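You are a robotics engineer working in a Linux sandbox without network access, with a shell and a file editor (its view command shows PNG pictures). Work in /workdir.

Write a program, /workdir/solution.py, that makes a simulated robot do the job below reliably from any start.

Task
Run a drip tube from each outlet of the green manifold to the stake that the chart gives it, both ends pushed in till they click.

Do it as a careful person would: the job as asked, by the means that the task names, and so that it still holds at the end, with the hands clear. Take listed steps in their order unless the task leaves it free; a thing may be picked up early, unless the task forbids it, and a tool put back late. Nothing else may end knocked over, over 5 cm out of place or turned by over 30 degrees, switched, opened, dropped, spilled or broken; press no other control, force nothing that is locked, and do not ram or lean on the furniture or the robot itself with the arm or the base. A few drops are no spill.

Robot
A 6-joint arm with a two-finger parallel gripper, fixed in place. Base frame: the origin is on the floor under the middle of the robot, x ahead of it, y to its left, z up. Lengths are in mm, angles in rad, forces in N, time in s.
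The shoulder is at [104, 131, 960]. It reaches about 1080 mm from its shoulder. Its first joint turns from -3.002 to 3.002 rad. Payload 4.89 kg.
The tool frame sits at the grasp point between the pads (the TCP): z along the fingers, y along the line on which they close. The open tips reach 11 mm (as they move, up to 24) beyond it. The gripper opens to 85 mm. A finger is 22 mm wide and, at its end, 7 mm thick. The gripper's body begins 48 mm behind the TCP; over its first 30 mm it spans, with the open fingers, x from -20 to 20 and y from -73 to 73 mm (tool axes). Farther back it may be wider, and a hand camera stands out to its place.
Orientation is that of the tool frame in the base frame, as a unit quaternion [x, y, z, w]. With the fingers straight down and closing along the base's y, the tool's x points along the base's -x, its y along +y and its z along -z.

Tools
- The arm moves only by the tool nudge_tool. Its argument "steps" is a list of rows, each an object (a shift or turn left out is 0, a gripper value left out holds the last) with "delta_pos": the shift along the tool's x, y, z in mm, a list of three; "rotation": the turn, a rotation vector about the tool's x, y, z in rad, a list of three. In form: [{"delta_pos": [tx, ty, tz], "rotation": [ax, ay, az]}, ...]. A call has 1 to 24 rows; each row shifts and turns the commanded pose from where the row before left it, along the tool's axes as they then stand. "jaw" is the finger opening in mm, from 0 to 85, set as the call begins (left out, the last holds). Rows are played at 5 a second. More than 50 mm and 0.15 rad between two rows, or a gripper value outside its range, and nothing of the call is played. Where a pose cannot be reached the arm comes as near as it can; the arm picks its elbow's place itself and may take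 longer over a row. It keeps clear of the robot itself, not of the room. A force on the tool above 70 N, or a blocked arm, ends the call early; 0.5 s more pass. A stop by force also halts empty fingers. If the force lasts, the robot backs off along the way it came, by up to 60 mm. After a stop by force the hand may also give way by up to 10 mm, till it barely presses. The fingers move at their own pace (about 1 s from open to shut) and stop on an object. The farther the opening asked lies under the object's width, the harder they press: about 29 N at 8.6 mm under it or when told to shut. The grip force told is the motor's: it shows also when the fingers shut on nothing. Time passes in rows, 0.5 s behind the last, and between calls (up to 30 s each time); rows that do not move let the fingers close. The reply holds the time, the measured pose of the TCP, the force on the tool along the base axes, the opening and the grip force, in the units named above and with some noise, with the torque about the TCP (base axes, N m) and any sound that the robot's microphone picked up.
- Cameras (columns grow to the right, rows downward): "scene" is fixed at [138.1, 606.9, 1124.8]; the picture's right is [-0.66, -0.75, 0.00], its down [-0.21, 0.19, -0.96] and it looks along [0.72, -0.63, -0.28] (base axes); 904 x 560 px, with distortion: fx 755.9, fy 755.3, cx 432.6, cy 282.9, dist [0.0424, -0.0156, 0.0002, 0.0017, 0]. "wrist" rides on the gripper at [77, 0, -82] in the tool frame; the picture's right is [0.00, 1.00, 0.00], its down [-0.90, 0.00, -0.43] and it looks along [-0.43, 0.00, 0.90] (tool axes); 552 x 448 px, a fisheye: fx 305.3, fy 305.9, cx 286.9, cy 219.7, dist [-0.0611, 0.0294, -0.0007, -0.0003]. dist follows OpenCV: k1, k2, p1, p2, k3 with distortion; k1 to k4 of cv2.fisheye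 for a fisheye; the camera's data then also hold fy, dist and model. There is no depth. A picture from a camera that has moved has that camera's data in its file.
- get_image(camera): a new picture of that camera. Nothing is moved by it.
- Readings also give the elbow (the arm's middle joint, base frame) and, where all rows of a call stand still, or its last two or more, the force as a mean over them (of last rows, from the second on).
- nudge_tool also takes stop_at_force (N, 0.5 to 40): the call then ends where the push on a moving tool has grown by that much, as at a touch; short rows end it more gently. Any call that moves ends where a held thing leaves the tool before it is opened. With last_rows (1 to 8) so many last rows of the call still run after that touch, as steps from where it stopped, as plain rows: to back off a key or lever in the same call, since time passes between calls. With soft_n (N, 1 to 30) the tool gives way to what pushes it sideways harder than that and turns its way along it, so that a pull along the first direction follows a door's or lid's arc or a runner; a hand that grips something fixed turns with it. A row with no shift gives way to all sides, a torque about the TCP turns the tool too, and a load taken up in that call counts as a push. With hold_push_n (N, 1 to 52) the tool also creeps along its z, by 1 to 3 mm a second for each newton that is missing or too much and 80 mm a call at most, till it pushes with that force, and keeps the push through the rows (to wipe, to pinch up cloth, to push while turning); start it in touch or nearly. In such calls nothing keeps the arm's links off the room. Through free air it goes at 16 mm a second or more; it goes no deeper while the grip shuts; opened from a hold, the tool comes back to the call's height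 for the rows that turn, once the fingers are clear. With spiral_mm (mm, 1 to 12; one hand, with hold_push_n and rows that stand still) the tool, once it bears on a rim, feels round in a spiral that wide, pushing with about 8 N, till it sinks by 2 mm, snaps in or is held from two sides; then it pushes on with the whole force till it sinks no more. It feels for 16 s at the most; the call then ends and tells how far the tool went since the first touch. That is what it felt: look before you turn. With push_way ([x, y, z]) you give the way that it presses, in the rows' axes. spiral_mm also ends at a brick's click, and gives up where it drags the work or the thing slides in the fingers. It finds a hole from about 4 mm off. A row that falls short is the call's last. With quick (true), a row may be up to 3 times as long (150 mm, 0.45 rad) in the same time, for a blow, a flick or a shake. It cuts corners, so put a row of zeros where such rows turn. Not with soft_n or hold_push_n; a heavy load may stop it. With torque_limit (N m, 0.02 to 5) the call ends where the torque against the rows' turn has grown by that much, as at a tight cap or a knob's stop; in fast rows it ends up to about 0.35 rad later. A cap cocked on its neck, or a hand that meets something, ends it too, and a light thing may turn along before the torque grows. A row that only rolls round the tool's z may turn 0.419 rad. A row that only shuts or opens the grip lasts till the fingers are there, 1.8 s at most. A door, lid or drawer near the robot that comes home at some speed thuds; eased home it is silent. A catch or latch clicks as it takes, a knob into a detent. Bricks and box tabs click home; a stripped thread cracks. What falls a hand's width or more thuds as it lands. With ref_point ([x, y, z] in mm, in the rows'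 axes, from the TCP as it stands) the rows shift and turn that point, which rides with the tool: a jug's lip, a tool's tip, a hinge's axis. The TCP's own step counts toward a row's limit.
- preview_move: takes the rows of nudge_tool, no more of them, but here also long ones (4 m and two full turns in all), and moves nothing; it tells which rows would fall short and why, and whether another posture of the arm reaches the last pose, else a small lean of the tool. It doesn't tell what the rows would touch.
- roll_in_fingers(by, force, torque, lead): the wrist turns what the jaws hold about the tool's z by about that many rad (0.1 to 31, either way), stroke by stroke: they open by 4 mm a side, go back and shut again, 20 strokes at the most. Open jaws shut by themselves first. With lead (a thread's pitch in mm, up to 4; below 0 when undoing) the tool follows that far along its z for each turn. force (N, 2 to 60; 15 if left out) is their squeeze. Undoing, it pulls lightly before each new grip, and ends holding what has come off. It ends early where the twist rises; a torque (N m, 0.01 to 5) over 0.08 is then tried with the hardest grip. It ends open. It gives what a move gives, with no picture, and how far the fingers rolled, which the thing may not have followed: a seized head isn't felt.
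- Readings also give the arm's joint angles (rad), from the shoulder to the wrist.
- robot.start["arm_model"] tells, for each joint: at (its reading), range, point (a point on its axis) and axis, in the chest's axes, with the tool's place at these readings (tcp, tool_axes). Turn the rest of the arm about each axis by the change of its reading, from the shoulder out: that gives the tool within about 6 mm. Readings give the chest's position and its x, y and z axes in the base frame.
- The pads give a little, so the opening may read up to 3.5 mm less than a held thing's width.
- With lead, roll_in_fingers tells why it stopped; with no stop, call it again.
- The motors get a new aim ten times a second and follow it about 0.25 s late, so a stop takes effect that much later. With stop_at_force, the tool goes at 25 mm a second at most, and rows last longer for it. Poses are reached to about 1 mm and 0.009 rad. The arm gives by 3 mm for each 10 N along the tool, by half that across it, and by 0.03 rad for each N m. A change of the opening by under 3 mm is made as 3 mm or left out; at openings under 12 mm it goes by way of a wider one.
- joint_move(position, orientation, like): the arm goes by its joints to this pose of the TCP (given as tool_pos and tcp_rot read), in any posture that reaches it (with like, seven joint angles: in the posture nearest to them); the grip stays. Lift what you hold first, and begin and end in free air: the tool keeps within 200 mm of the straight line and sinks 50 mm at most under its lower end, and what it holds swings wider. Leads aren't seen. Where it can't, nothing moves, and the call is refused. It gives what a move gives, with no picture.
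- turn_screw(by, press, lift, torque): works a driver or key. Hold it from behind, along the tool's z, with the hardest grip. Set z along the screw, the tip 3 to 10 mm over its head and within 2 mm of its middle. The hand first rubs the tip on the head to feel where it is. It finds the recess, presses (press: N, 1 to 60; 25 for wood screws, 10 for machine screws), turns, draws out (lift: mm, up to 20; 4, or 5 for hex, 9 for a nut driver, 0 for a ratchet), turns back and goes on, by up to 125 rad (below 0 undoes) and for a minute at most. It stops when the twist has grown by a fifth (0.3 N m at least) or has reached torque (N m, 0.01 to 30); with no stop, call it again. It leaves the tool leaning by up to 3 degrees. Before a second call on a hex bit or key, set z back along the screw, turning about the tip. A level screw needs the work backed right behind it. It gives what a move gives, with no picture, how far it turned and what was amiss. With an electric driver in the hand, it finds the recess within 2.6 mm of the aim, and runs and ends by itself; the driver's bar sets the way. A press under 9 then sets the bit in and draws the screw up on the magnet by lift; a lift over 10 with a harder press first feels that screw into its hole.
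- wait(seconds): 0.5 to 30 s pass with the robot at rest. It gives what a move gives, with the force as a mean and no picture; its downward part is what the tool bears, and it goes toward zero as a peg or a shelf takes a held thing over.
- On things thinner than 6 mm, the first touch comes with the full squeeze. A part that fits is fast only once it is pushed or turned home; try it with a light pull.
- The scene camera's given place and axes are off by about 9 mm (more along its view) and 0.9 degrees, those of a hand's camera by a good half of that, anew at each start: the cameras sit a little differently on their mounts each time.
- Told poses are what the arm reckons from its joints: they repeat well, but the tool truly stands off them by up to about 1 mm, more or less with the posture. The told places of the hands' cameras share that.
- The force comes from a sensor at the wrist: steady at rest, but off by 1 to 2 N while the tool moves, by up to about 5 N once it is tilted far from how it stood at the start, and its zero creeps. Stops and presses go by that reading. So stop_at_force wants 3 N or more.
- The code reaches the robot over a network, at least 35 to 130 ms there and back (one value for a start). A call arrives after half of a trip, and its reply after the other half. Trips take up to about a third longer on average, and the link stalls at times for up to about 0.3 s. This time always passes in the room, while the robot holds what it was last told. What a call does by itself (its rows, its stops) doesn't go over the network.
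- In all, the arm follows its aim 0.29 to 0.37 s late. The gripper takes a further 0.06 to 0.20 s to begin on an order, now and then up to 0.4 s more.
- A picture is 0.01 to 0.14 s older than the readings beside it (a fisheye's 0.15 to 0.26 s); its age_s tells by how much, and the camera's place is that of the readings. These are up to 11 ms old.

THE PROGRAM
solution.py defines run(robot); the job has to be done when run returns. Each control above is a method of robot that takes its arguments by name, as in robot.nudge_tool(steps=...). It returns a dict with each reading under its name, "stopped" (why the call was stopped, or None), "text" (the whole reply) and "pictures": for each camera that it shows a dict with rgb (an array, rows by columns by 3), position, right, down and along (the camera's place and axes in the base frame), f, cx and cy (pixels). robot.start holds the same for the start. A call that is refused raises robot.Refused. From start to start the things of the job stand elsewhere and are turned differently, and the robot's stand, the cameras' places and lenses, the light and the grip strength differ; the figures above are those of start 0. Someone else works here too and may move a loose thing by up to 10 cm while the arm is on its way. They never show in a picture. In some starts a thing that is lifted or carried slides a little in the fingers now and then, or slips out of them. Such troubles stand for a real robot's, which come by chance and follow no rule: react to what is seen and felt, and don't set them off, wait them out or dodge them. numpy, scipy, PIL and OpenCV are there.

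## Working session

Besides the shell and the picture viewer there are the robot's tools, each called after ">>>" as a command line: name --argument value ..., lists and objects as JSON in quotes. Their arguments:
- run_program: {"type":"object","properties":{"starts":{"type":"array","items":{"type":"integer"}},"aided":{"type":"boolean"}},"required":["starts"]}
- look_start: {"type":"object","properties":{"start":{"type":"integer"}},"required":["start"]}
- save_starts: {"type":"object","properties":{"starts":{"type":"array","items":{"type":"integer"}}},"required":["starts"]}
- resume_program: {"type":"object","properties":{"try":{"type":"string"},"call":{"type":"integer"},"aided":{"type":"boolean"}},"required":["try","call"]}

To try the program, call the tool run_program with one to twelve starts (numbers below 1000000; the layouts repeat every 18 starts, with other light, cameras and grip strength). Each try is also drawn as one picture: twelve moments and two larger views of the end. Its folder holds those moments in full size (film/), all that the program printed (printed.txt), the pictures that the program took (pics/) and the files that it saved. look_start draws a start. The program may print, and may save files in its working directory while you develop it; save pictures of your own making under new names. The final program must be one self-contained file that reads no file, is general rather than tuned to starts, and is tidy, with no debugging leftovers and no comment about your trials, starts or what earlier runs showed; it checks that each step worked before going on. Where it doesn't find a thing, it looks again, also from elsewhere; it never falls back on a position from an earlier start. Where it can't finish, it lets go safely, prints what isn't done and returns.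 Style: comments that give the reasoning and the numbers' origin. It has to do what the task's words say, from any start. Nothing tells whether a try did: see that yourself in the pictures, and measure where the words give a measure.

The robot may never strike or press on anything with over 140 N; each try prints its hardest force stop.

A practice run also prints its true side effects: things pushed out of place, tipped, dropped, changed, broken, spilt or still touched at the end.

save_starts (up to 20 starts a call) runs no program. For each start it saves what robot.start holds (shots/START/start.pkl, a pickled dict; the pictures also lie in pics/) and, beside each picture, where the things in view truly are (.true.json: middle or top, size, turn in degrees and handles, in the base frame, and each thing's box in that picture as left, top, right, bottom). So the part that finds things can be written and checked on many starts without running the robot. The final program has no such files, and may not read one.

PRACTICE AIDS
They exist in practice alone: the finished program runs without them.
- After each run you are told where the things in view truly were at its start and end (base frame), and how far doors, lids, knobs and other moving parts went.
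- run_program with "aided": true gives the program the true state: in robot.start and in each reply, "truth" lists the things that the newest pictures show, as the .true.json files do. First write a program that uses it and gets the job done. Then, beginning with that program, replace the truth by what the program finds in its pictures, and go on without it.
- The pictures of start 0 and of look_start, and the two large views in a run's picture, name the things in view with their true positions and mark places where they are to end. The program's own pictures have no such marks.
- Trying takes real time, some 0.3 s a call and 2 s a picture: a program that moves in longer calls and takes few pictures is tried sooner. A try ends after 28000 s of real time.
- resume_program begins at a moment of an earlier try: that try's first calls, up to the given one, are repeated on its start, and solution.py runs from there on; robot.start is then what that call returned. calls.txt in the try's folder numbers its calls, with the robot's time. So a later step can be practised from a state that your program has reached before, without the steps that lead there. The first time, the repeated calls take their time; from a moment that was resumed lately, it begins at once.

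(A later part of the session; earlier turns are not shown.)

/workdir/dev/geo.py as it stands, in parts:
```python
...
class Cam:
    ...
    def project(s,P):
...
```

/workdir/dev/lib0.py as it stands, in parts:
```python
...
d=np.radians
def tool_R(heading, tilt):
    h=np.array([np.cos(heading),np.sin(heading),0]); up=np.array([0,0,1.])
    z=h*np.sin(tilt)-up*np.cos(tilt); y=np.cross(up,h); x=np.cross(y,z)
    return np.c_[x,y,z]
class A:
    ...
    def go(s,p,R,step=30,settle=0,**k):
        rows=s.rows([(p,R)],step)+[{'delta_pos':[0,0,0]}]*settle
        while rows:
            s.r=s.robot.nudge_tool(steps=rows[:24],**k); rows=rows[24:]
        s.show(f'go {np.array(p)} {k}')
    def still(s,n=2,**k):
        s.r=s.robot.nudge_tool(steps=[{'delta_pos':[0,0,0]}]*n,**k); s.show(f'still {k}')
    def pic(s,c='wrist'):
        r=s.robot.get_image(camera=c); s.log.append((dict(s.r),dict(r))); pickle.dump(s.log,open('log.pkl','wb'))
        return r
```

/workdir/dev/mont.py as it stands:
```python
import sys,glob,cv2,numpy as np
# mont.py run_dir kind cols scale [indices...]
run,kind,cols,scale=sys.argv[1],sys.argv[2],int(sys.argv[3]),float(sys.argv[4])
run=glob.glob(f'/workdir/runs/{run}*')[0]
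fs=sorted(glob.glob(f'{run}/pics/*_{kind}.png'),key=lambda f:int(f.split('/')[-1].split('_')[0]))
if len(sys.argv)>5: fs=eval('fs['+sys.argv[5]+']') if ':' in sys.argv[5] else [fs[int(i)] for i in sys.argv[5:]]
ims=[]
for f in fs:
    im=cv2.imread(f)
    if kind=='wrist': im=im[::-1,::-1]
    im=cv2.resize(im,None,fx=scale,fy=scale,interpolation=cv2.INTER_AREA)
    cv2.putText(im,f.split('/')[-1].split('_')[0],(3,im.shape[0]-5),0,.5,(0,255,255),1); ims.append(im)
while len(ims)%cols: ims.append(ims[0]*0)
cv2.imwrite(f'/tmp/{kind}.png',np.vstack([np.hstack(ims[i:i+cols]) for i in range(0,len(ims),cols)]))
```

>>> run_program --starts '[0]' --aided true

```text
start 0: the program ran to its end; ended at 90 s after 68 calls; force stops 1, the hardest at 80 N; side effects: none; picture: runs/004_start0/film.png
truly, at the start (base frame, mm): drip tube middle [715.0, -48.0, 739.0]; tube connector middle [726.0, 183.0, 743.0], turned 9.0 degrees; tube connector middle [700.0, -278.0, 743.0], turned -180.0 degrees; drip tube middle [694.0, 64.0, 739.0]; tube connector middle [706.0, 291.0, 743.0], turned -167.0 degrees; tube connector middle [643.0, -161.0, 743.0], turned -13.0 degrees; drip tube middle [807.0, 2.0, 743.0]; tube connector middle [787.0, 232.0, 743.0], turned -166.0 degrees; tube connector middle [836.0, -226.0, 743.0], turned -2.0 degrees; drip tube middle [880.0, 228.0, 739.0]; tube connector middle [776.0, 421.0, 743.0], turned -145.0 degrees; tube connector middle [888.0, 5.0, 743.0], turned -9.0 degrees; drip tube middle [794.0, 95.0, 739.0]; tube connector middle [768.0, 325.0, 743.0], turned 19.0 degrees; tube connector middle [801.0, -135.0, 743.0], turned 131.0 degrees; drip tube middle [849.0, 76.0, 739.0]
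truly, at the end (base frame, mm): drip tube middle [737.0, -104.0, 744.0]; tube connector middle [894.0, 23.0, 771.0], turned 20.0 degrees; tube connector middle [688.0, -314.0, 743.0], turned -169.0 degrees; drip tube middle [696.0, 64.0, 739.0]; tube connector middle [708.0, 290.0, 743.0], turned -163.0 degrees; tube connector middle [643.0, -160.0, 743.0], turned -12.0 degrees; drip tube middle [807.0, 2.0, 742.0]; tube connector middle [783.0, 232.0, 743.0], turned -163.0 degrees; tube connector middle [836.0, -226.0, 743.0], turned 0.0 degrees; drip tube middle [880.0, 228.0, 739.0]; tube connector middle [776.0, 421.0, 743.0], turned -144.0 degrees; tube connector middle [888.0, 5.0, 743.0], turned -7.0 degrees; drip tube middle [793.0, 95.0, 739.0]; tube connector middle [765.0, 324.0, 743.0], turned 17.0 degrees; tube connector middle [802.0, -135.0, 743.0], turned 90.0 degrees; drip tube middle [813.0, -10.0, 744.0]
g as the tool got ['stops so far: 1, the hardest at 80 N', "stopped in row 5: the force on the tool changed by as much as was asked; the commanded pose now lies on the row's line, as far along as the tool got"]
go [726.  173.9 766.7] {} t 70.7 [726.0, 173.9, 766.1] F [-0.9, -0.1, 0.8] T [-0.01, -0.13, -0.02] o 24.1 0.0 None ['stops so far: 1, the hardest at 80 N']
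still {'jaw': 0} t 72.3 [725.8, 174.1, 766.5] F [-1.4, 0.1, 1.1] T [-0.03, -0.14, -0.04] o 12.8 29.0 None ['mean force: [-1.29, -0.02, 1.15]', 'stops so far: 1, the hardest at 80 N']
off [-13.71  -0.1   26.17]
go [725.8 174.1 866.5] {} t 74.3 [725.1, 173.7, 866.2] F [-1.0, -1.2, 0.6] T [0.16, -0.13, -0.05] o 12.8 28.2 None ['mean force: [-1.2, -1.08, 0.57]', 'stops so far: 1, the hardest at 80 N']
go [836.6   23.77 836.59] {} t 77.1 [837.1, 23.6, 837.0] F [0.0, -0.2, -0.6] T [0.01, -0.01, 0.0] o 12.8 28.8 None ['stops so far: 1, the hardest at 80 N']
go [880.58  25.31 796.59] {} t 78.6 [880.6, 25.7, 796.2] F [-0.8, -0.8, 0.0] T [0.1, -0.11, 0.01] o 12.8 28.0 None ['mean force: [-0.18, -0.57, -0.17]', 'stops so far: 1, the hardest at 80 N']
go [880.58  25.31 796.59] {} t 79.8 [881.4, 25.0, 797.5] F [-0.3, -0.8, -0.5] T [0.09, -0.06, 0.01] o 12.8 28.7 None ['mean force: [-0.65, -0.73, -0.2]', 'stops so far: 1, the hardest at 80 N']
still {'hold_push_n': 14, 'spiral_mm': 3, 'push_way': [-0.984807753012208, -2.1632406296408585e-18, 0.17364817766693033]} t 83.1 [888.1, 24.5, 800.4] F [-0.7, -1.2, 0.4] T [0.16, -0.12, 0.01] o 0.0 23.6 stopped in row 3: the held thing left the tool; the commanded pose is now the measured one ['mean force: [-3.98, -2.2, 1.19]', 'the tool went since the first touch: [1.8, -0.2, 3.3]', 'stops so far: 1, the hardest at 80 N', 'stopped in row 3: the held thing left the tool; the commanded pose is now the measured one']
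still {} t 84.1 [888.2, 24.4, 800.6] F [-0.8, -1.3, 0.3] T [0.18, -0.13, 0.01] o 0.0 23.1 None ['mean force: [-0.76, -1.12, 0.39]', 'stops so far: 1, the hardest at 80 N']
still {'jaw': 24} t 85.9 [888.2, 24.4, 800.6] F [-0.7, -1.1, 0.2] T [0.14, -0.12, -0.01] o 24.1 0.0 None ['mean force: [-0.74, -1.1, 0.13]', 'stops so far: 1, the hardest at 80 N']
go [868.21  23.7  880.6 ] {} t 87.4 [867.9, 24.0, 880.5] F [-0.6, -1.0, -0.5] T [0.14, -0.1, 0.01] o 24.1 0.0 None ['stops so far: 1, the hardest at 80 N']
go [ 700   50 1000] {'jaw': 85} t 89.7 [699.6, 49.4, 998.9] F [-0.9, -0.4, -0.7] T [0.06, -0.14, 0.0] o 85.3 0.1 None ['stops so far: 1, the hardest at 80 N']
```

```bash
cd /workdir; grep -v "^\[" runs/004_start0/printed.txt | sed 's/ T \[[^]]*\]//' | cut -c1-400 | head -48; python3 dev/mont.py 004 scene 2 0.9 1 3 5 7; python3 dev/mont.py 004 wrist 4 0.7 3 4 5 6 9 10 11 12 15 16 17 19
```

```text
go [844.   298.6  861.45] {'jaw': 24} t 4.0 [843.9, 299.4, 861.6] F [-1.2, -0.4, 0.5] o 24.4 0.1 None []
go [844.   298.6  767.45] {} t 5.9 [843.8, 297.5, 766.7] F [-1.0, -0.9, 0.9] o 24.4 0.0 None ['mean force: [-0.76, -0.71, 0.45]']
go [844.   298.6  756.45] {'stop_at_force': 4} t 8.5 [843.9, 297.6, 761.4] F [-0.9, -0.3, 1.7] o 24.4 0.3 stopped in row 10: the force on the tool changed by as much as was asked; the commanded pose now lies on the row's line, as far along as the tool got ["stopped in row 10: the force on the tool changed by as much as was asked; the commanded pose now lies on the row's line, as far along as the t
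go [843.9 297.6 762.1] {} t 9.5 [843.9, 297.6, 761.4] F [-0.9, -0.6, 1.1] o 24.4 0.1 None []
still {'jaw': 0} t 11.2 [843.8, 297.7, 762.6] F [-0.7, -0.4, 0.5] o 12.8 28.7 None ['mean force: [-0.75, -0.64, 0.66]']
off [-14.62  -0.17  22.48]
go [843.8 297.7 862.6] {} t 13.1 [843.8, 297.4, 862.3] F [-0.8, 0.0, -0.1] o 12.8 28.6 None ['mean force: [-1.07, -0.14, 0.12]']
go [832.34 130.44 833.4 ] {} t 15.9 [832.2, 130.7, 833.2] F [-0.2, -0.5, -0.7] o 12.8 28.7 None []
go [876.31 131.97 793.4 ] {} t 17.4 [876.0, 132.0, 793.0] F [-0.9, -0.7, -0.2] o 12.8 28.9 None ['mean force: [-0.19, -0.57, -0.58]']
go [876.31 131.97 793.4 ] {} t 18.6 [876.5, 132.7, 793.2] F [-0.3, -0.2, -0.3] o 12.8 28.6 None ['mean force: [-0.31, -0.55, -0.29]']
go [880.31 132.11 793.4 ] {} t 20.1 [878.6, 131.4, 793.0] F [-7.5, -1.3, 0.8] o 12.8 28.4 None ['mean force: [-7.53, -1.3, 0.56]']
go [882.31 132.18 793.4 ] {} t 21.3 [879.1, 131.7, 792.8] F [-17.2, -2.8, 1.0] o 12.8 28.7 None ['mean force: [-16.42, -2.83, 0.35]']
still {'jaw': 24} t 23.4 [879.1, 131.7, 792.1] F [-1.5, -0.5, -0.8] o 23.5 0.0 None ['mean force: [-1.37, -0.4, -0.62]']
go [859.11 131.   872.1 ] {} t 25.0 [862.8, 131.5, 873.6] F [-0.4, -1.1, -0.7] o 23.5 0.1 None []
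go [890.17  13.11 861.45] {'jaw': 24} t 28.6 [890.0, 12.7, 861.1] F [0.0, 0.2, 0.4] o 23.5 0.0 None []
go [890.17  13.11 767.45] {} t 30.6 [889.9, 13.0, 809.4] F [-5.1, 0.1, 2.8] o 22.9 0.0 stopped in row 6: the force on the tool passed its limit at 80 N (the readings are from after the stop); the commanded pose is now the measured one ['mean force: [-27.18, -1.12, 67.09]', 'stops so far: 1, the hardest at 80 N', 'stopped in row 6: the force on the tool passed its limit at 80 N (the readings are fr
go [890.17  13.11 756.45] {'stop_at_force': 4} t 34.6 [889.6, 12.4, 808.9] F [-0.1, -0.2, 0.4] o 19.7 0.0 stopped in row 4: the force on the tool changed by as much as was asked; the commanded pose now lies on the row's line, as far along as the tool got ['stops so far: 1, the hardest at 80 N', "stopped in row 4: the force on the tool changed by as much as was asked; the commanded pose now lies on
go [889.6  12.4 809.6] {} t 35.7 [888.8, 12.6, 810.2] F [-1.5, 0.8, 2.6] o 19.7 0.0 None ['stops so far: 1, the hardest at 80 N']
still {'jaw': 0} t 37.3 [888.7, 12.7, 809.2] F [-0.7, 0.4, -0.3] o 0.0 23.4 None ['mean force: [-0.74, 0.46, 0.46]', 'stops so far: 1, the hardest at 80 N']
off [-4.45  1.64 68.1 ]
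go [888.7  12.7 909.2] {} t 39.3 [888.7, 12.5, 908.7] F [-0.4, 0.4, 0.0] o 0.0 23.5 None ['mean force: [-0.56, 0.3, 0.11]', 'stops so far: 1, the hardest at 80 N']
go [ 827.86 -147.72  941.29] {} t 42.5 [828.2, -148.6, 940.8] F [-0.2, -0.2, -0.1] o 0.0 23.1 None ['stops so far: 1, the hardest at 80 N']
go [ 871.75 -150.79  901.29] {} t 44.0 [871.9, -150.5, 900.9] F [-0.8, -0.4, -0.2] o 0.0 23.3 None ['mean force: [-0.13, -0.65, -0.35]', 'stops so far: 1, the hardest at 80 N']
go [ 871.75 -150.79  901.29] {} t 45.2 [871.8, -150.6, 902.0] F [-0.5, -0.7, -0.1] o 0.0 23.7 None ['mean force: [-0.62, -0.58, 0.06]', 'stops so far: 1, the hardest at 80 N']
still {'hold_push_n': 14, 'spiral_mm': 3, 'push_way': [-0.9848077530122079, -1.305901168716501e-18, 0.1736481776669303]} t 58.0 [951.5, -156.6, 901.5] F [-0.1, -0.4, -0.6] o 0.0 23.5 None ['mean force: [-0.55, -0.55, -0.39]', 'stops so far: 1, the hardest at 80 N']
still {} t 59.1 [951.5, -156.6, 901.5] F [-0.6, -0.3, -0.4] o 0.0 23.9 None ['mean force: [-0.44, -0.4, -0.53]', 'stops so far: 1, the hardest at 80 N']
still {'jaw': 24} t 61.0 [951.5, -156.6, 901.5] F [-0.3, -0.5, -0.6] o 24.1 0.0 None ['mean force: [-0.46, -0.39, -0.49]', 'stops so far: 1, the hardest at 80 N']
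go [ 931.55 -155.2   981.5 ] {} t 62.5 [931.8, -155.3, 981.6] F [-0.3, -0.1, -0.1] o 24.1 0.0 None ['stops so far: 1, the hardest at 80 N']
go [726.   174.6  861.45] {'jaw': 24} t 66.1 [726.6, 176.0, 860.1] F [-0.6, -0.7, 0.6] o 24.1 0.0 None ['stops so far: 1, the hardest at 80 N']
go [726.   174.6  767.45] {} t 68.0 [725.9, 174.0, 767.4] F [-0.8, -0.2, 0.6] o 24.1 0.0 None ['mean force: [-0.61, -0.28, 0.34]', 'stops so far: 1, the hardest at 80 N']
go [726.   174.6  756.45] {'stop_at_force': 4} t 69.7 [726.0, 173.9, 766.0] F [-0.5, -0.2, 1.4] o 24.1 0.1 stopped in row 5: the force on the tool changed by as much as was asked; the commanded pose now lies on the row's line, as far along as the tool got ['stops so far: 1, the hardest at 80 N', "stopped in row 5: the force on the tool changed by as much as was asked; the commanded pose now lies o
go [726.  173.9 766.7] {} t 70.7 [726.0, 173.9, 766.1] F [-0.9, -0.1, 0.8] o 24.1 0.0 None ['stops so far: 1, the hardest at 80 N']
still {'jaw': 0} t 72.3 [725.8, 174.1, 766.5] F [-1.4, 0.1, 1.1] o 12.8 29.0 None ['mean force: [-1.29, -0.02, 1.15]', 'stops so far: 1, the hardest at 80 N']
off [-13.71  -0.1   26.17]
go [725.8 174.1 866.5] {} t 74.3 [725.1, 173.7, 866.2] F [-1.0, -1.2, 0.6] o 12.8 28.2 None ['mean force: [-1.2, -1.08, 0.57]', 'stops so far: 1, the hardest at 80 N']
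go [836.6   23.77 836.59] {} t 77.1 [837.1, 23.6, 837.0] F [0.0, -0.2, -0.6] o 12.8 28.8 None ['stops so far: 1, the hardest at 80 N']
go [880.58  25.31 796.59] {} t 78.6 [880.6, 25.7, 796.2] F [-0.8, -0.8, 0.0] o 12.8 28.0 None ['mean force: [-0.18, -0.57, -0.17]', 'stops so far: 1, the hardest at 80 N']
go [880.58  25.31 796.59] {} t 79.8 [881.4, 25.0, 797.5] F [-0.3, -0.8, -0.5] o 12.8 28.7 None ['mean force: [-0.65, -0.73, -0.2]', 'stops so far: 1, the hardest at 80 N']
still {'hold_push_n': 14, 'spiral_mm': 3, 'push_way': [-0.984807753012208, -2.1632406296408585e-18, 0.17364817766693033]} t 83.1 [888.1, 24.5, 800.4] F [-0.7, -1.2, 0.4] o 0.0 23.6 stopped in row 3: the held thing left the tool; the commanded pose is now the measured one ['mean force: [-3.98, -2.2, 1.19]', 'the tool went since the first touch: [1.8, -0.2, 3.3]', 'stops so far: 1, the hardest at 80
still {} t 84.1 [888.2, 24.4, 800.6] F [-0.8, -1.3, 0.3] o 0.0 23.1 None ['mean force: [-0.76, -1.12, 0.39]', 'stops so far: 1, the hardest at 80 N']
still {'jaw': 24} t 85.9 [888.2, 24.4, 800.6] F [-0.7, -1.1, 0.2] o 24.1 0.0 None ['mean force: [-0.74, -1.1, 0.13]', 'stops so far: 1, the hardest at 80 N']
go [868.21  23.7  880.6 ] {} t 87.4 [867.9, 24.0, 880.5] F [-0.6, -1.0, -0.5] o 24.1 0.0 None ['stops so far: 1, the hardest at 80 N']
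go [ 700   50 1000] {'jaw': 85} t 89.7 [699.6, 49.4, 998.9] F [-0.9, -0.4, -0.7] o 85.3 0.1 None ['stops so far: 1, the hardest at 80 N']
```

View /tmp/wrist.png

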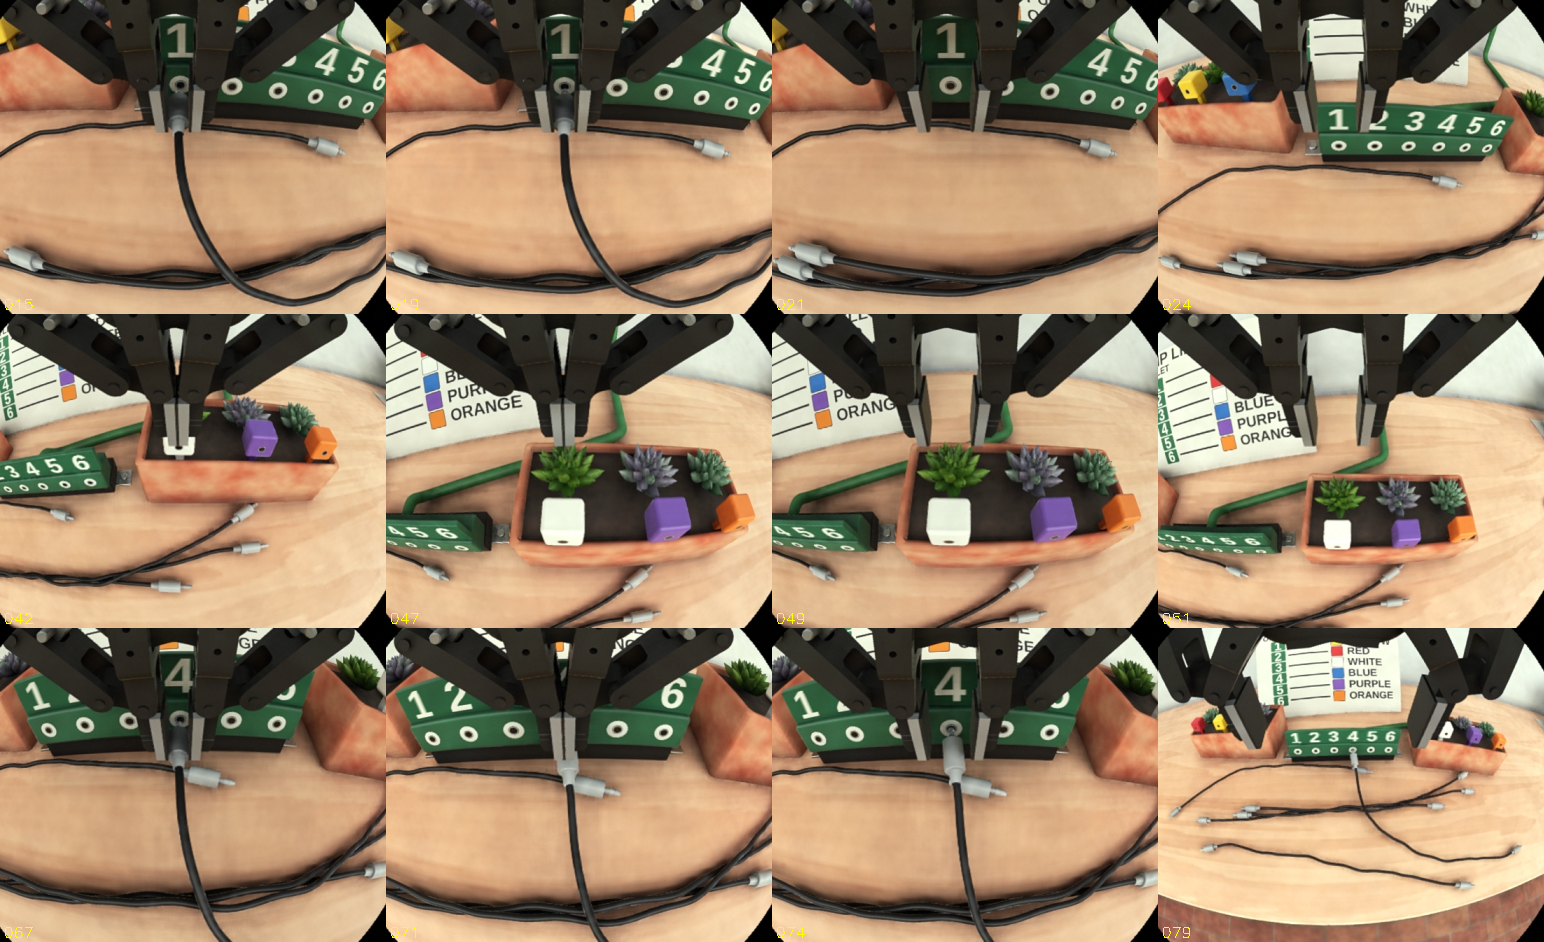

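```bash
cd /workdir && cat dev/lib0.py > solution.py; cat >> solution.py <<'EOF'
def run(robot):
    a=A(robot); up=np.array([0,0,1.])
    out=open('out.txt','w')
    def show(tag): print(tag[:30],a.r['time'],a.r['tool_pos'],a.r['tcp_rot'],a.r['stopped'],file=out,flush=True)
    a.show=show
    M=np.array([913.,44,773])
    def view(P,hd,tilt,roll,back,h,**k):
        R=tool_R(d(hd),d(tilt)); hv=np.array([np.cos(d(hd)),np.sin(d(hd)),0])
        R=Rot.from_rotvec(hv*d(roll)).as_matrix()@R
        a.go(P-hv*back+up*h,R,settle=2,**k); a.pic()
    view(M,0,25,0,150,120)
    view(M,0,40,0,90,90)
    view(M,0,0,0,40,80)
    view(M,45,15,0,70,80)
    view(M,-45,15,0,70,80)
    view(M,0,20,25,60,70)
    view(M,0,20,-25,60,70)
    view(M,0,10,0,50,40)
    view(M,0,10,0,50,40,jaw=50)
    a.still(3); a.pic()
    a.still(4,jaw=20); a.pic()
    a.still(4,jaw=13); a.pic()
    a.still(4,jaw=0); a.pic()
    for i in range(5): a.still(1)
    for i in range(3): a.r=robot.wait(seconds=0.5); show('wait')
    for ax in range(3):
        for s in (.3,.3,.3,.3,-.3,-.3,-.3,-.3):
            v=[0,0,0]; v[ax]=s
            a.r=robot.nudge_tool(steps=[{'delta_pos':v}]); show(str(v))
    a.still(4,jaw=85)
    for P in ([947,309,835],[898,-224,835]):
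        view(np.array(P),0,25,0,110,70)
        view(np.array(P),0,15,0,30,80)
        view(np.array(P),0,35,0,60,40)
    # the hand seen from the scene camera, for its outline
    for hd,jaw in ((-41,20),(-41,0),(49,20)):
        a.go([500,290,900],tool_R(d(hd),0),settle=4,jaw=jaw); a.pic('scene')
EOF
```

```text
(no output)
```

>>> run_program --starts '[0]'

```text
start 0: the program ran to its end; ended at 86 s after 78 calls; force stops 0; side effects: none; picture: runs/005_start0/film.png
truly, at the start (base frame, mm): drip tube middle [715.0, -48.0, 739.0]; tube connector middle [726.0, 183.0, 743.0], turned 9.0 degrees; tube connector middle [700.0, -278.0, 743.0], turned -180.0 degrees; drip tube middle [694.0, 64.0, 739.0]; tube connector middle [706.0, 291.0, 743.0], turned -167.0 degrees; tube connector middle [643.0, -161.0, 743.0], turned -13.0 degrees; drip tube middle [807.0, 2.0, 743.0]; tube connector middle [787.0, 232.0, 743.0], turned -166.0 degrees; tube connector middle [836.0, -226.0, 743.0], turned -2.0 degrees; drip tube middle [880.0, 228.0, 739.0]; tube connector middle [776.0, 421.0, 743.0], turned -145.0 degrees; tube connector middle [888.0, 5.0, 743.0], turned -9.0 degrees; drip tube middle [794.0, 95.0, 739.0]; tube connector middle [768.0, 325.0, 743.0], turned 19.0 degrees; tube connector middle [801.0, -135.0, 743.0], turned 131.0 degrees; drip tube middle [849.0, 76.0, 739.0]
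truly, at the end (base frame, mm): drip tube middle [715.0, -48.0, 739.0]; tube connector middle [726.0, 183.0, 743.0], turned 9.0 degrees; tube connector middle [700.0, -278.0, 743.0], turned -180.0 degrees; drip tube middle [694.0, 64.0, 739.0]; tube connector middle [706.0, 291.0, 743.0], turned -167.0 degrees; tube connector middle [643.0, -161.0, 743.0], turned -13.0 degrees; drip tube middle [807.0, 2.0, 743.0]; tube connector middle [787.0, 232.0, 743.0], turned -166.0 degrees; tube connector middle [836.0, -226.0, 743.0], turned -2.0 degrees; drip tube middle [880.0, 228.0, 739.0]; tube connector middle [776.0, 421.0, 743.0], turned -145.0 degrees; tube connector middle [888.0, 5.0, 743.0], turned -9.0 degrees; drip tube middle [794.0, 95.0, 739.0]; tube connector middle [768.0, 325.0, 743.0], turned 19.0 degrees; tube connector middle [801.0, -135.0, 743.0], turned 131.0 degrees; drip tube middle [849.0, 76.0, 739.0]
```

```bash
cd /workdir; cat runs/005_start0/out.txt | sed 's/None//' | sed -n 8,46p; python3 dev/mont.py 005 wrist 5 0.55 1 2 3 4 5 6 7 8 10 11 14 15 16 17 18
```

```text
go [863.  44. 813.] {} 19.9 [863.1, 44.9, 813.0] [0.001, 0.996, -0.001, 0.088] 
go [863.  44. 813.] {'jaw': 50 21.2 [862.6, 44.1, 813.1] [0.002, 0.996, 0.002, 0.085] 
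still {} 22.5 [862.7, 44.0, 813.2] [0.002, 0.996, 0.002, 0.085] 
still {'jaw': 20} 24.4 [862.7, 44.1, 813.2] [0.002, 0.996, 0.002, 0.085] 
still {'jaw': 13} 26.2 [862.7, 44.1, 813.2] [0.002, 0.996, 0.002, 0.085] 
still {'jaw': 0} 28.1 [862.7, 44.0, 813.2] [0.002, 0.996, 0.002, 0.085] 
still {} 29.0 [862.7, 44.0, 813.2] [0.002, 0.996, 0.002, 0.085] 
still {} 29.9 [862.7, 44.0, 813.2] [0.002, 0.996, 0.002, 0.085] 
still {} 30.7 [862.7, 44.0, 813.2] [0.002, 0.996, 0.002, 0.085] 
still {} 31.5 [862.7, 44.0, 813.1] [0.002, 0.996, 0.002, 0.085] 
still {} 32.4 [862.7, 44.0, 813.2] [0.002, 0.996, 0.002, 0.085] 
wait 33.5 [862.7, 44.1, 813.1] [0.002, 0.996, 0.002, 0.085] 
wait 34.5 [862.7, 44.0, 813.2] [0.002, 0.996, 0.002, 0.085] 
wait 35.6 [862.7, 44.1, 813.2] [0.002, 0.996, 0.002, 0.085] 
[0.3, 0, 0] 36.4 [862.7, 44.1, 813.2] [0.002, 0.996, 0.002, 0.085] 
[0.3, 0, 0] 37.3 [862.7, 44.1, 813.2] [0.002, 0.996, 0.002, 0.085] 
[0.3, 0, 0] 38.1 [862.7, 44.1, 813.2] [0.002, 0.996, 0.002, 0.085] 
[0.3, 0, 0] 39.0 [862.1, 44.0, 813.1] [0.002, 0.996, 0.002, 0.085] 
[-0.3, 0, 0] 39.8 [862.1, 44.1, 813.0] [0.002, 0.996, 0.002, 0.085] 
[-0.3, 0, 0] 40.6 [862.1, 44.1, 813.0] [0.002, 0.996, 0.002, 0.085] 
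[-0.3, 0, 0] 41.5 [862.1, 44.1, 813.0] [0.002, 0.996, 0.002, 0.085] 
[-0.3, 0, 0] 42.3 [862.8, 43.4, 813.1] [0.002, 0.996, 0.002, 0.085] 
[0, 0.3, 0] 43.2 [863.7, 44.1, 813.1] [0.002, 0.996, 0.002, 0.085] 
[0, 0.3, 0] 44.0 [863.6, 44.1, 813.0] [0.002, 0.996, 0.002, 0.085] 
[0, 0.3, 0] 44.9 [862.6, 44.7, 813.1] [0.002, 0.996, 0.002, 0.085] 
[0, 0.3, 0] 45.7 [862.6, 44.7, 813.1] [0.002, 0.996, 0.002, 0.085] 
[0, -0.3, 0] 46.5 [862.6, 44.7, 813.1] [0.002, 0.996, 0.002, 0.085] 
[0, -0.3, 0] 47.4 [862.6, 44.7, 813.1] [0.002, 0.996, 0.002, 0.085] 
[0, -0.3, 0] 48.2 [863.4, 44.0, 812.9] [0.002, 0.996, 0.002, 0.085] 
[0, -0.3, 0] 49.1 [863.4, 44.0, 812.9] [0.002, 0.996, 0.002, 0.085] 
[0, 0, 0.3] 49.9 [863.4, 44.0, 812.9] [0.002, 0.996, 0.002, 0.085] 
[0, 0, 0.3] 50.8 [863.4, 44.0, 812.9] [0.002, 0.996, 0.002, 0.085] 
[0, 0, 0.3] 51.6 [863.6, 44.1, 812.0] [0.002, 0.996, 0.002, 0.085] 
[0, 0, 0.3] 52.4 [863.6, 44.1, 812.1] [0.002, 0.996, 0.002, 0.085] 
[0, 0, -0.3] 53.3 [863.6, 44.1, 812.1] [0.002, 0.996, 0.002, 0.085] 
[0, 0, -0.3] 54.1 [863.6, 44.1, 812.1] [0.002, 0.996, 0.002, 0.085] 
[0, 0, -0.3] 55.0 [862.7, 43.4, 813.0] [0.002, 0.996, 0.002, 0.085] 
[0, 0, -0.3] 55.8 [862.8, 43.4, 812.9] [0.002, 0.996, 0.002, 0.085] 
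still {'jaw': 85} 58.6 [862.7, 43.4, 812.8] [0.002, 0.996, 0.002, 0.085] 
```

View /tmp/wrist.png

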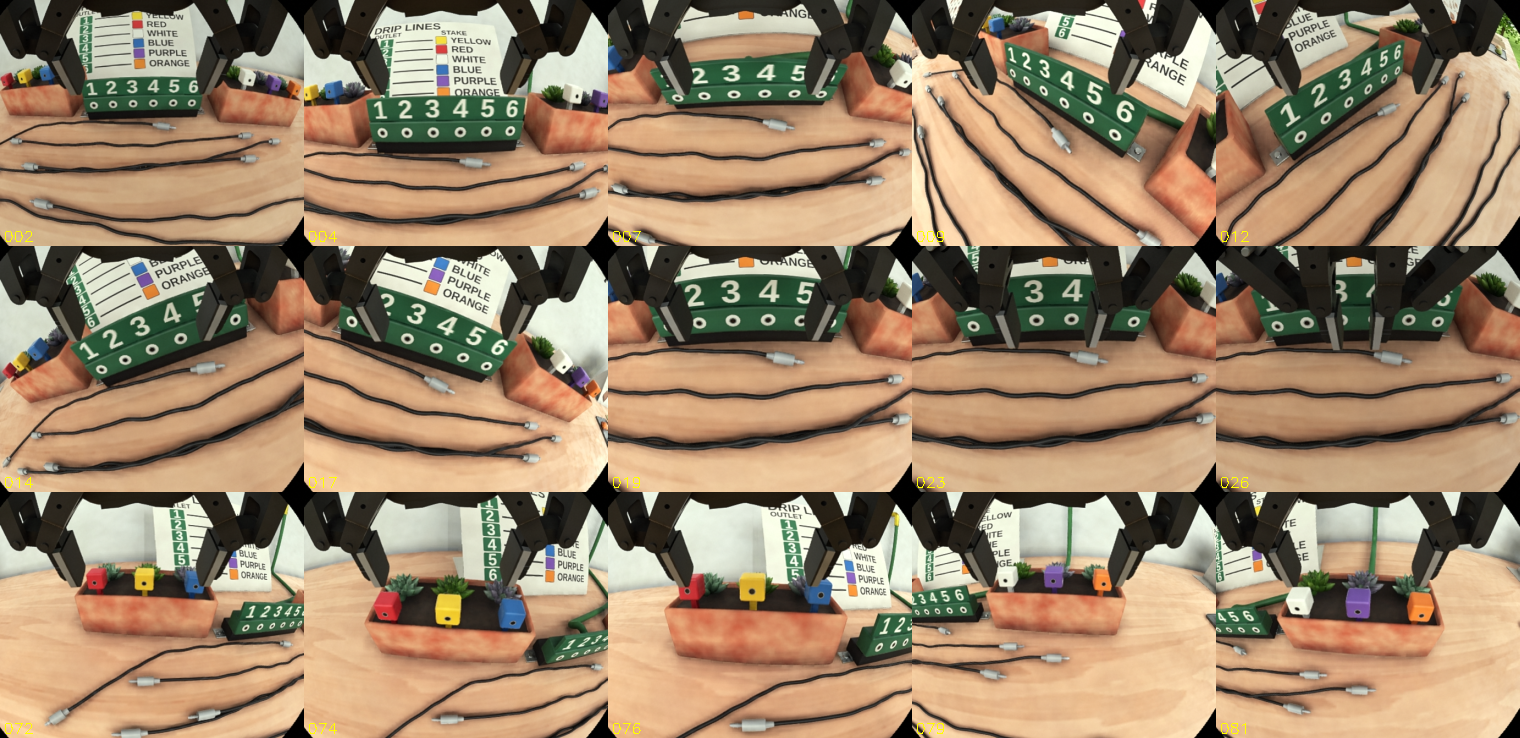

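```bash
cd /workdir/dev; cat > ba1.py <<'EOF'
from geo import *
import copy
from scipy.optimize import least_squares
np.set_printoptions(precision=2,suppress=True,linewidth=170)
L=pickle.load(open('../runs/005_start0/log.pkl','rb'))
V=[(a,Cam(b['pictures']['wrist'])) for a,b in L if 'wrist' in b['pictures']]
P0=np.array([[910.6,134.5,773.97],[911.84,98.51,773.94],[912.79,62.54,773.69],[914.61,26.43,773.18],[915.81,-10.26,772.87],[916.94,-46.42,772.69],[961,382,835],[947.02,308.8,833.98],[931.85,236.02,836.17],[904.05,-151.37,835.01],[898.12,-223.6,835.08],[892,-297,835]])
def hole(c,P,hd,search=6):
    s=.25; n=int((search+8)/s); g=np.arange(-n,n+1)*s
    l=np.array([-np.sin(hd),np.cos(hd),0]); up=np.array([0,0,1.])
    G=P+g[None,:,None]*l+g[:,None,None]*up
    uv=c.project(G).astype(np.float32)
    if uv.min()<0 or uv[...,0].max()>551 or uv[...,1].max()>447: return None
    im=cv2.remap(c.rgb.max(2).astype(np.float32),uv[...,0],uv[...,1],cv2.INTER_CUBIC)
    k=np.arange(-26,27)*s; r=np.hypot(k[:,None],k[None])
    disc=(r<2)*1.; ring=((r>4.3)&(r<6))*1.
    f=lambda a,K: cv2.filter2D(a,-1,(K/K.sum()).astype(np.float32))
    m=f(im,ring); sd=np.sqrt(np.maximum(f(im*im,ring)-m*m,0)); dk=f(im,disc)
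    sc=(m-dk-1.5*sd)/(m+20); sc[np.hypot(g[:,None],g[None])>search]=-1
    i,j=np.unravel_index(sc.argmax(),sc.shape)
    if sc[i,j]<.3: return None
    x,y=g[j],g[i]
    for _ in range(3):
        w=np.clip((dk[i,j]+.6*(m[i,j]-dk[i,j])-im)/(.4*(m[i,j]-dk[i,j])),0,1)*(np.hypot(g[:,None]-y,g[None]-x)<4.5)
        x,y=(w*g[None]).sum()/w.sum(),(w*g[:,None]).sum()/w.sum()
    return c.project(P+x*l+y*up),np.sqrt(w.sum()/np.pi)*s*2
obs=[]
for i,(a,c) in enumerate(V):
    if i in (9,10,11,12): continue
    for k,P in enumerate(P0):
        v=P-c.pos; 
        if np.linalg.norm(v)>330 or v[0]/np.linalg.norm(v)<.45: continue
        h=hole(c,P,0)
        if h: obs.append((i,k,h[0],h[1]))
def cam(i,x):
    c=copy.copy(V[i][1]); c.pos=c.pos+c.R@x[:3]; c.R=c.R@Rot.from_rotvec(x[3:6]).as_matrix(); c.f=c.f*(1+x[6]); c.c=c.c+x[7:9]; c.d=c.d+[x[9],0,0,0]; return c
for w in (1e4,1):
  def res(x):
    P=x[10:].reshape(-1,3); C={i:cam(i,x) for i in range(len(V))}
    return np.concatenate([C[i].project(P[k])-uv for i,k,uv,_ in obs]+[x[:3]/3*.2,x[3:6]/.006*.2,x[6:10]*w*.2/np.array([.01,3,3,.01])])
  r=least_squares(res,np.r_[np.zeros(10),P0.ravel()],loss='soft_l1',f_scale=.3,x_scale='jac')
  sd=np.sqrt(np.diag(np.linalg.pinv(r.jac.T@r.jac)))*.2
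  print(r.x[:3],np.degrees(r.x[3:6]),r.x[6:10]*[100,1,1,100],'sd',sd[:3],np.degrees(sd[3:6])); print(r.x[10:].reshape(-1,3).T); e=r.fun[:-10].reshape(-1,2); print('rms',e.std(0),len(e))
  for i in range(len(V)):
    m=[j for j,o in enumerate(obs) if o[0]==i]
    if m and w>1: print(i,len(m),e[m].mean(0),e[m].std(0),np.mean([obs[j][3] for j in m]).round(2))
for a,c in V[:12]:
    R=Rot.from_quat(a['tcp_rot']).as_matrix()
    print(R.T@(c.pos-a['tool_pos']), np.degrees(Rot.from_matrix(R.T@c.R).as_rotvec()))
ims=[cv2.resize(V[i][1].rgb[::-1,::-1][100:200,x:x+100],(400,400),interpolation=cv2.INTER_CUBIC) for i,x in ((7,80),(7,330),(10,204),(12,204))]
S=[b['pictures']['scene']['rgb'] for a,b in L if 'scene' in b['pictures']]
cv2.imwrite('/tmp/a.png',np.vstack([np.hstack(ims),np.hstack([s[:,170:703] for s in S]+[S[0][:,:1]])])[...,::-1])
EOF
python3 ba1.py
```

```text
[-2.12 -0.87  0.09] [-0.27 -0.52  0.19] [-0.  0. -0. -0.] sd [0.17 0.19 0.14] [0.04 0.04 0.02]
[[ 908.8   909.93  910.88  912.1   913.2   914.21  964.81  937.49  929.76  901.93  896.17  889.89]
 [ 133.2    97.31   61.15   25.16  -10.79  -46.75  385.59  306.91  235.14 -151.53 -223.38 -295.36]
 [ 775.75  775.78  775.94  775.83  775.74  775.95  836.33  837.19  837.82  837.7   837.21  837.3 ]]
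rms [0.2  0.12] 64
0 7 [ 0.25 -0.01] [0.06 0.06] 5.73
1 8 [-0.14  0.08] [0.09 0.09] 5.91
2 6 [-0.19 -0.06] [0.14 0.07] 5.88
3 3 [-0.05  0.06] [0.02 0.05] 6.38
4 5 [0.18 0.04] [0.16 0.11] 5.84
5 5 [-0.05  0.02] [0.08 0.03] 6.02
6 6 [0.07 0.06] [0.09 0.08] 5.99
7 3 [-0.25 -0.17] [0.01 0.05] 6.28
8 4 [ 0.3 -0.2] [0.06 0.02] 6.14
13 4 [ 0.   -0.07] [0.07 0.05] 5.59
14 1 [ 0.28 -0.05] [0. 0.] 5.21
15 4 [-0.2   0.11] [0.07 0.07] 5.88
16 3 [-0.26 -0.11] [0.05 0.16] 5.32
17 3 [0.24 0.05] [0.01 0.04] 5.37
18 2 [-0.02  0.13] [0.   0.02] 5.46
[-2.06 -0.72  0.55] [-0.37  0.02  0.18] [-0.03  2.87  0.56 -0.3 ] sd [0.18 0.21 0.52] [0.12 0.21 0.02]
[[ 908.78  909.78  910.88  912.08  913.15  914.14  936.45  937.31  929.89  901.89  896.31  890.06]
 [ 133.08   97.2    61.16   25.25  -10.63  -46.59  371.02  306.97  235.25 -151.69 -223.31 -295.27]
 [ 775.85  775.97  776.    775.9   775.84  776.04  816.83  837.31  837.83  837.78  837.2   837.27]]
rms [0.19 0.1 ] 64
[ 76.35  -0.94 -81.48] [-20.04 -19.92  88.37]
[ 76.39  -0.5  -81.41] [-19.92 -19.94  88.34]
[ 76.57  -0.42 -81.65] [-20.01 -19.95  88.4 ]
[ 76.53  -0.82 -81.36] [-19.97 -19.96  88.28]
[ 76.41  -0.81 -81.15] [-19.9  -19.93  88.3 ]
[ 76.27  -0.32 -81.33] [-19.92 -19.96  88.39]
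[ 76.29  -0.31 -81.25] [-20.02 -20.01  88.39]
[ 76.5   -0.72 -81.47] [-20.02 -19.99  88.32]
[ 76.4   -1.13 -81.43] [-20.01 -19.93  88.24]
[ 76.5   -1.03 -81.45] [-20.01 -19.95  88.24]
[ 76.5   -1.13 -81.45] [-20.01 -19.95  88.24]
[ 76.5   -1.13 -81.45] [-20.01 -19.95  88.23]/workdir/dev/ba1.py:42: RuntimeWarning: invalid value encountered in sqrt
  sd=np.sqrt(np.diag(np.linalg.pinv(r.jac.T@r.jac)))*.2
```

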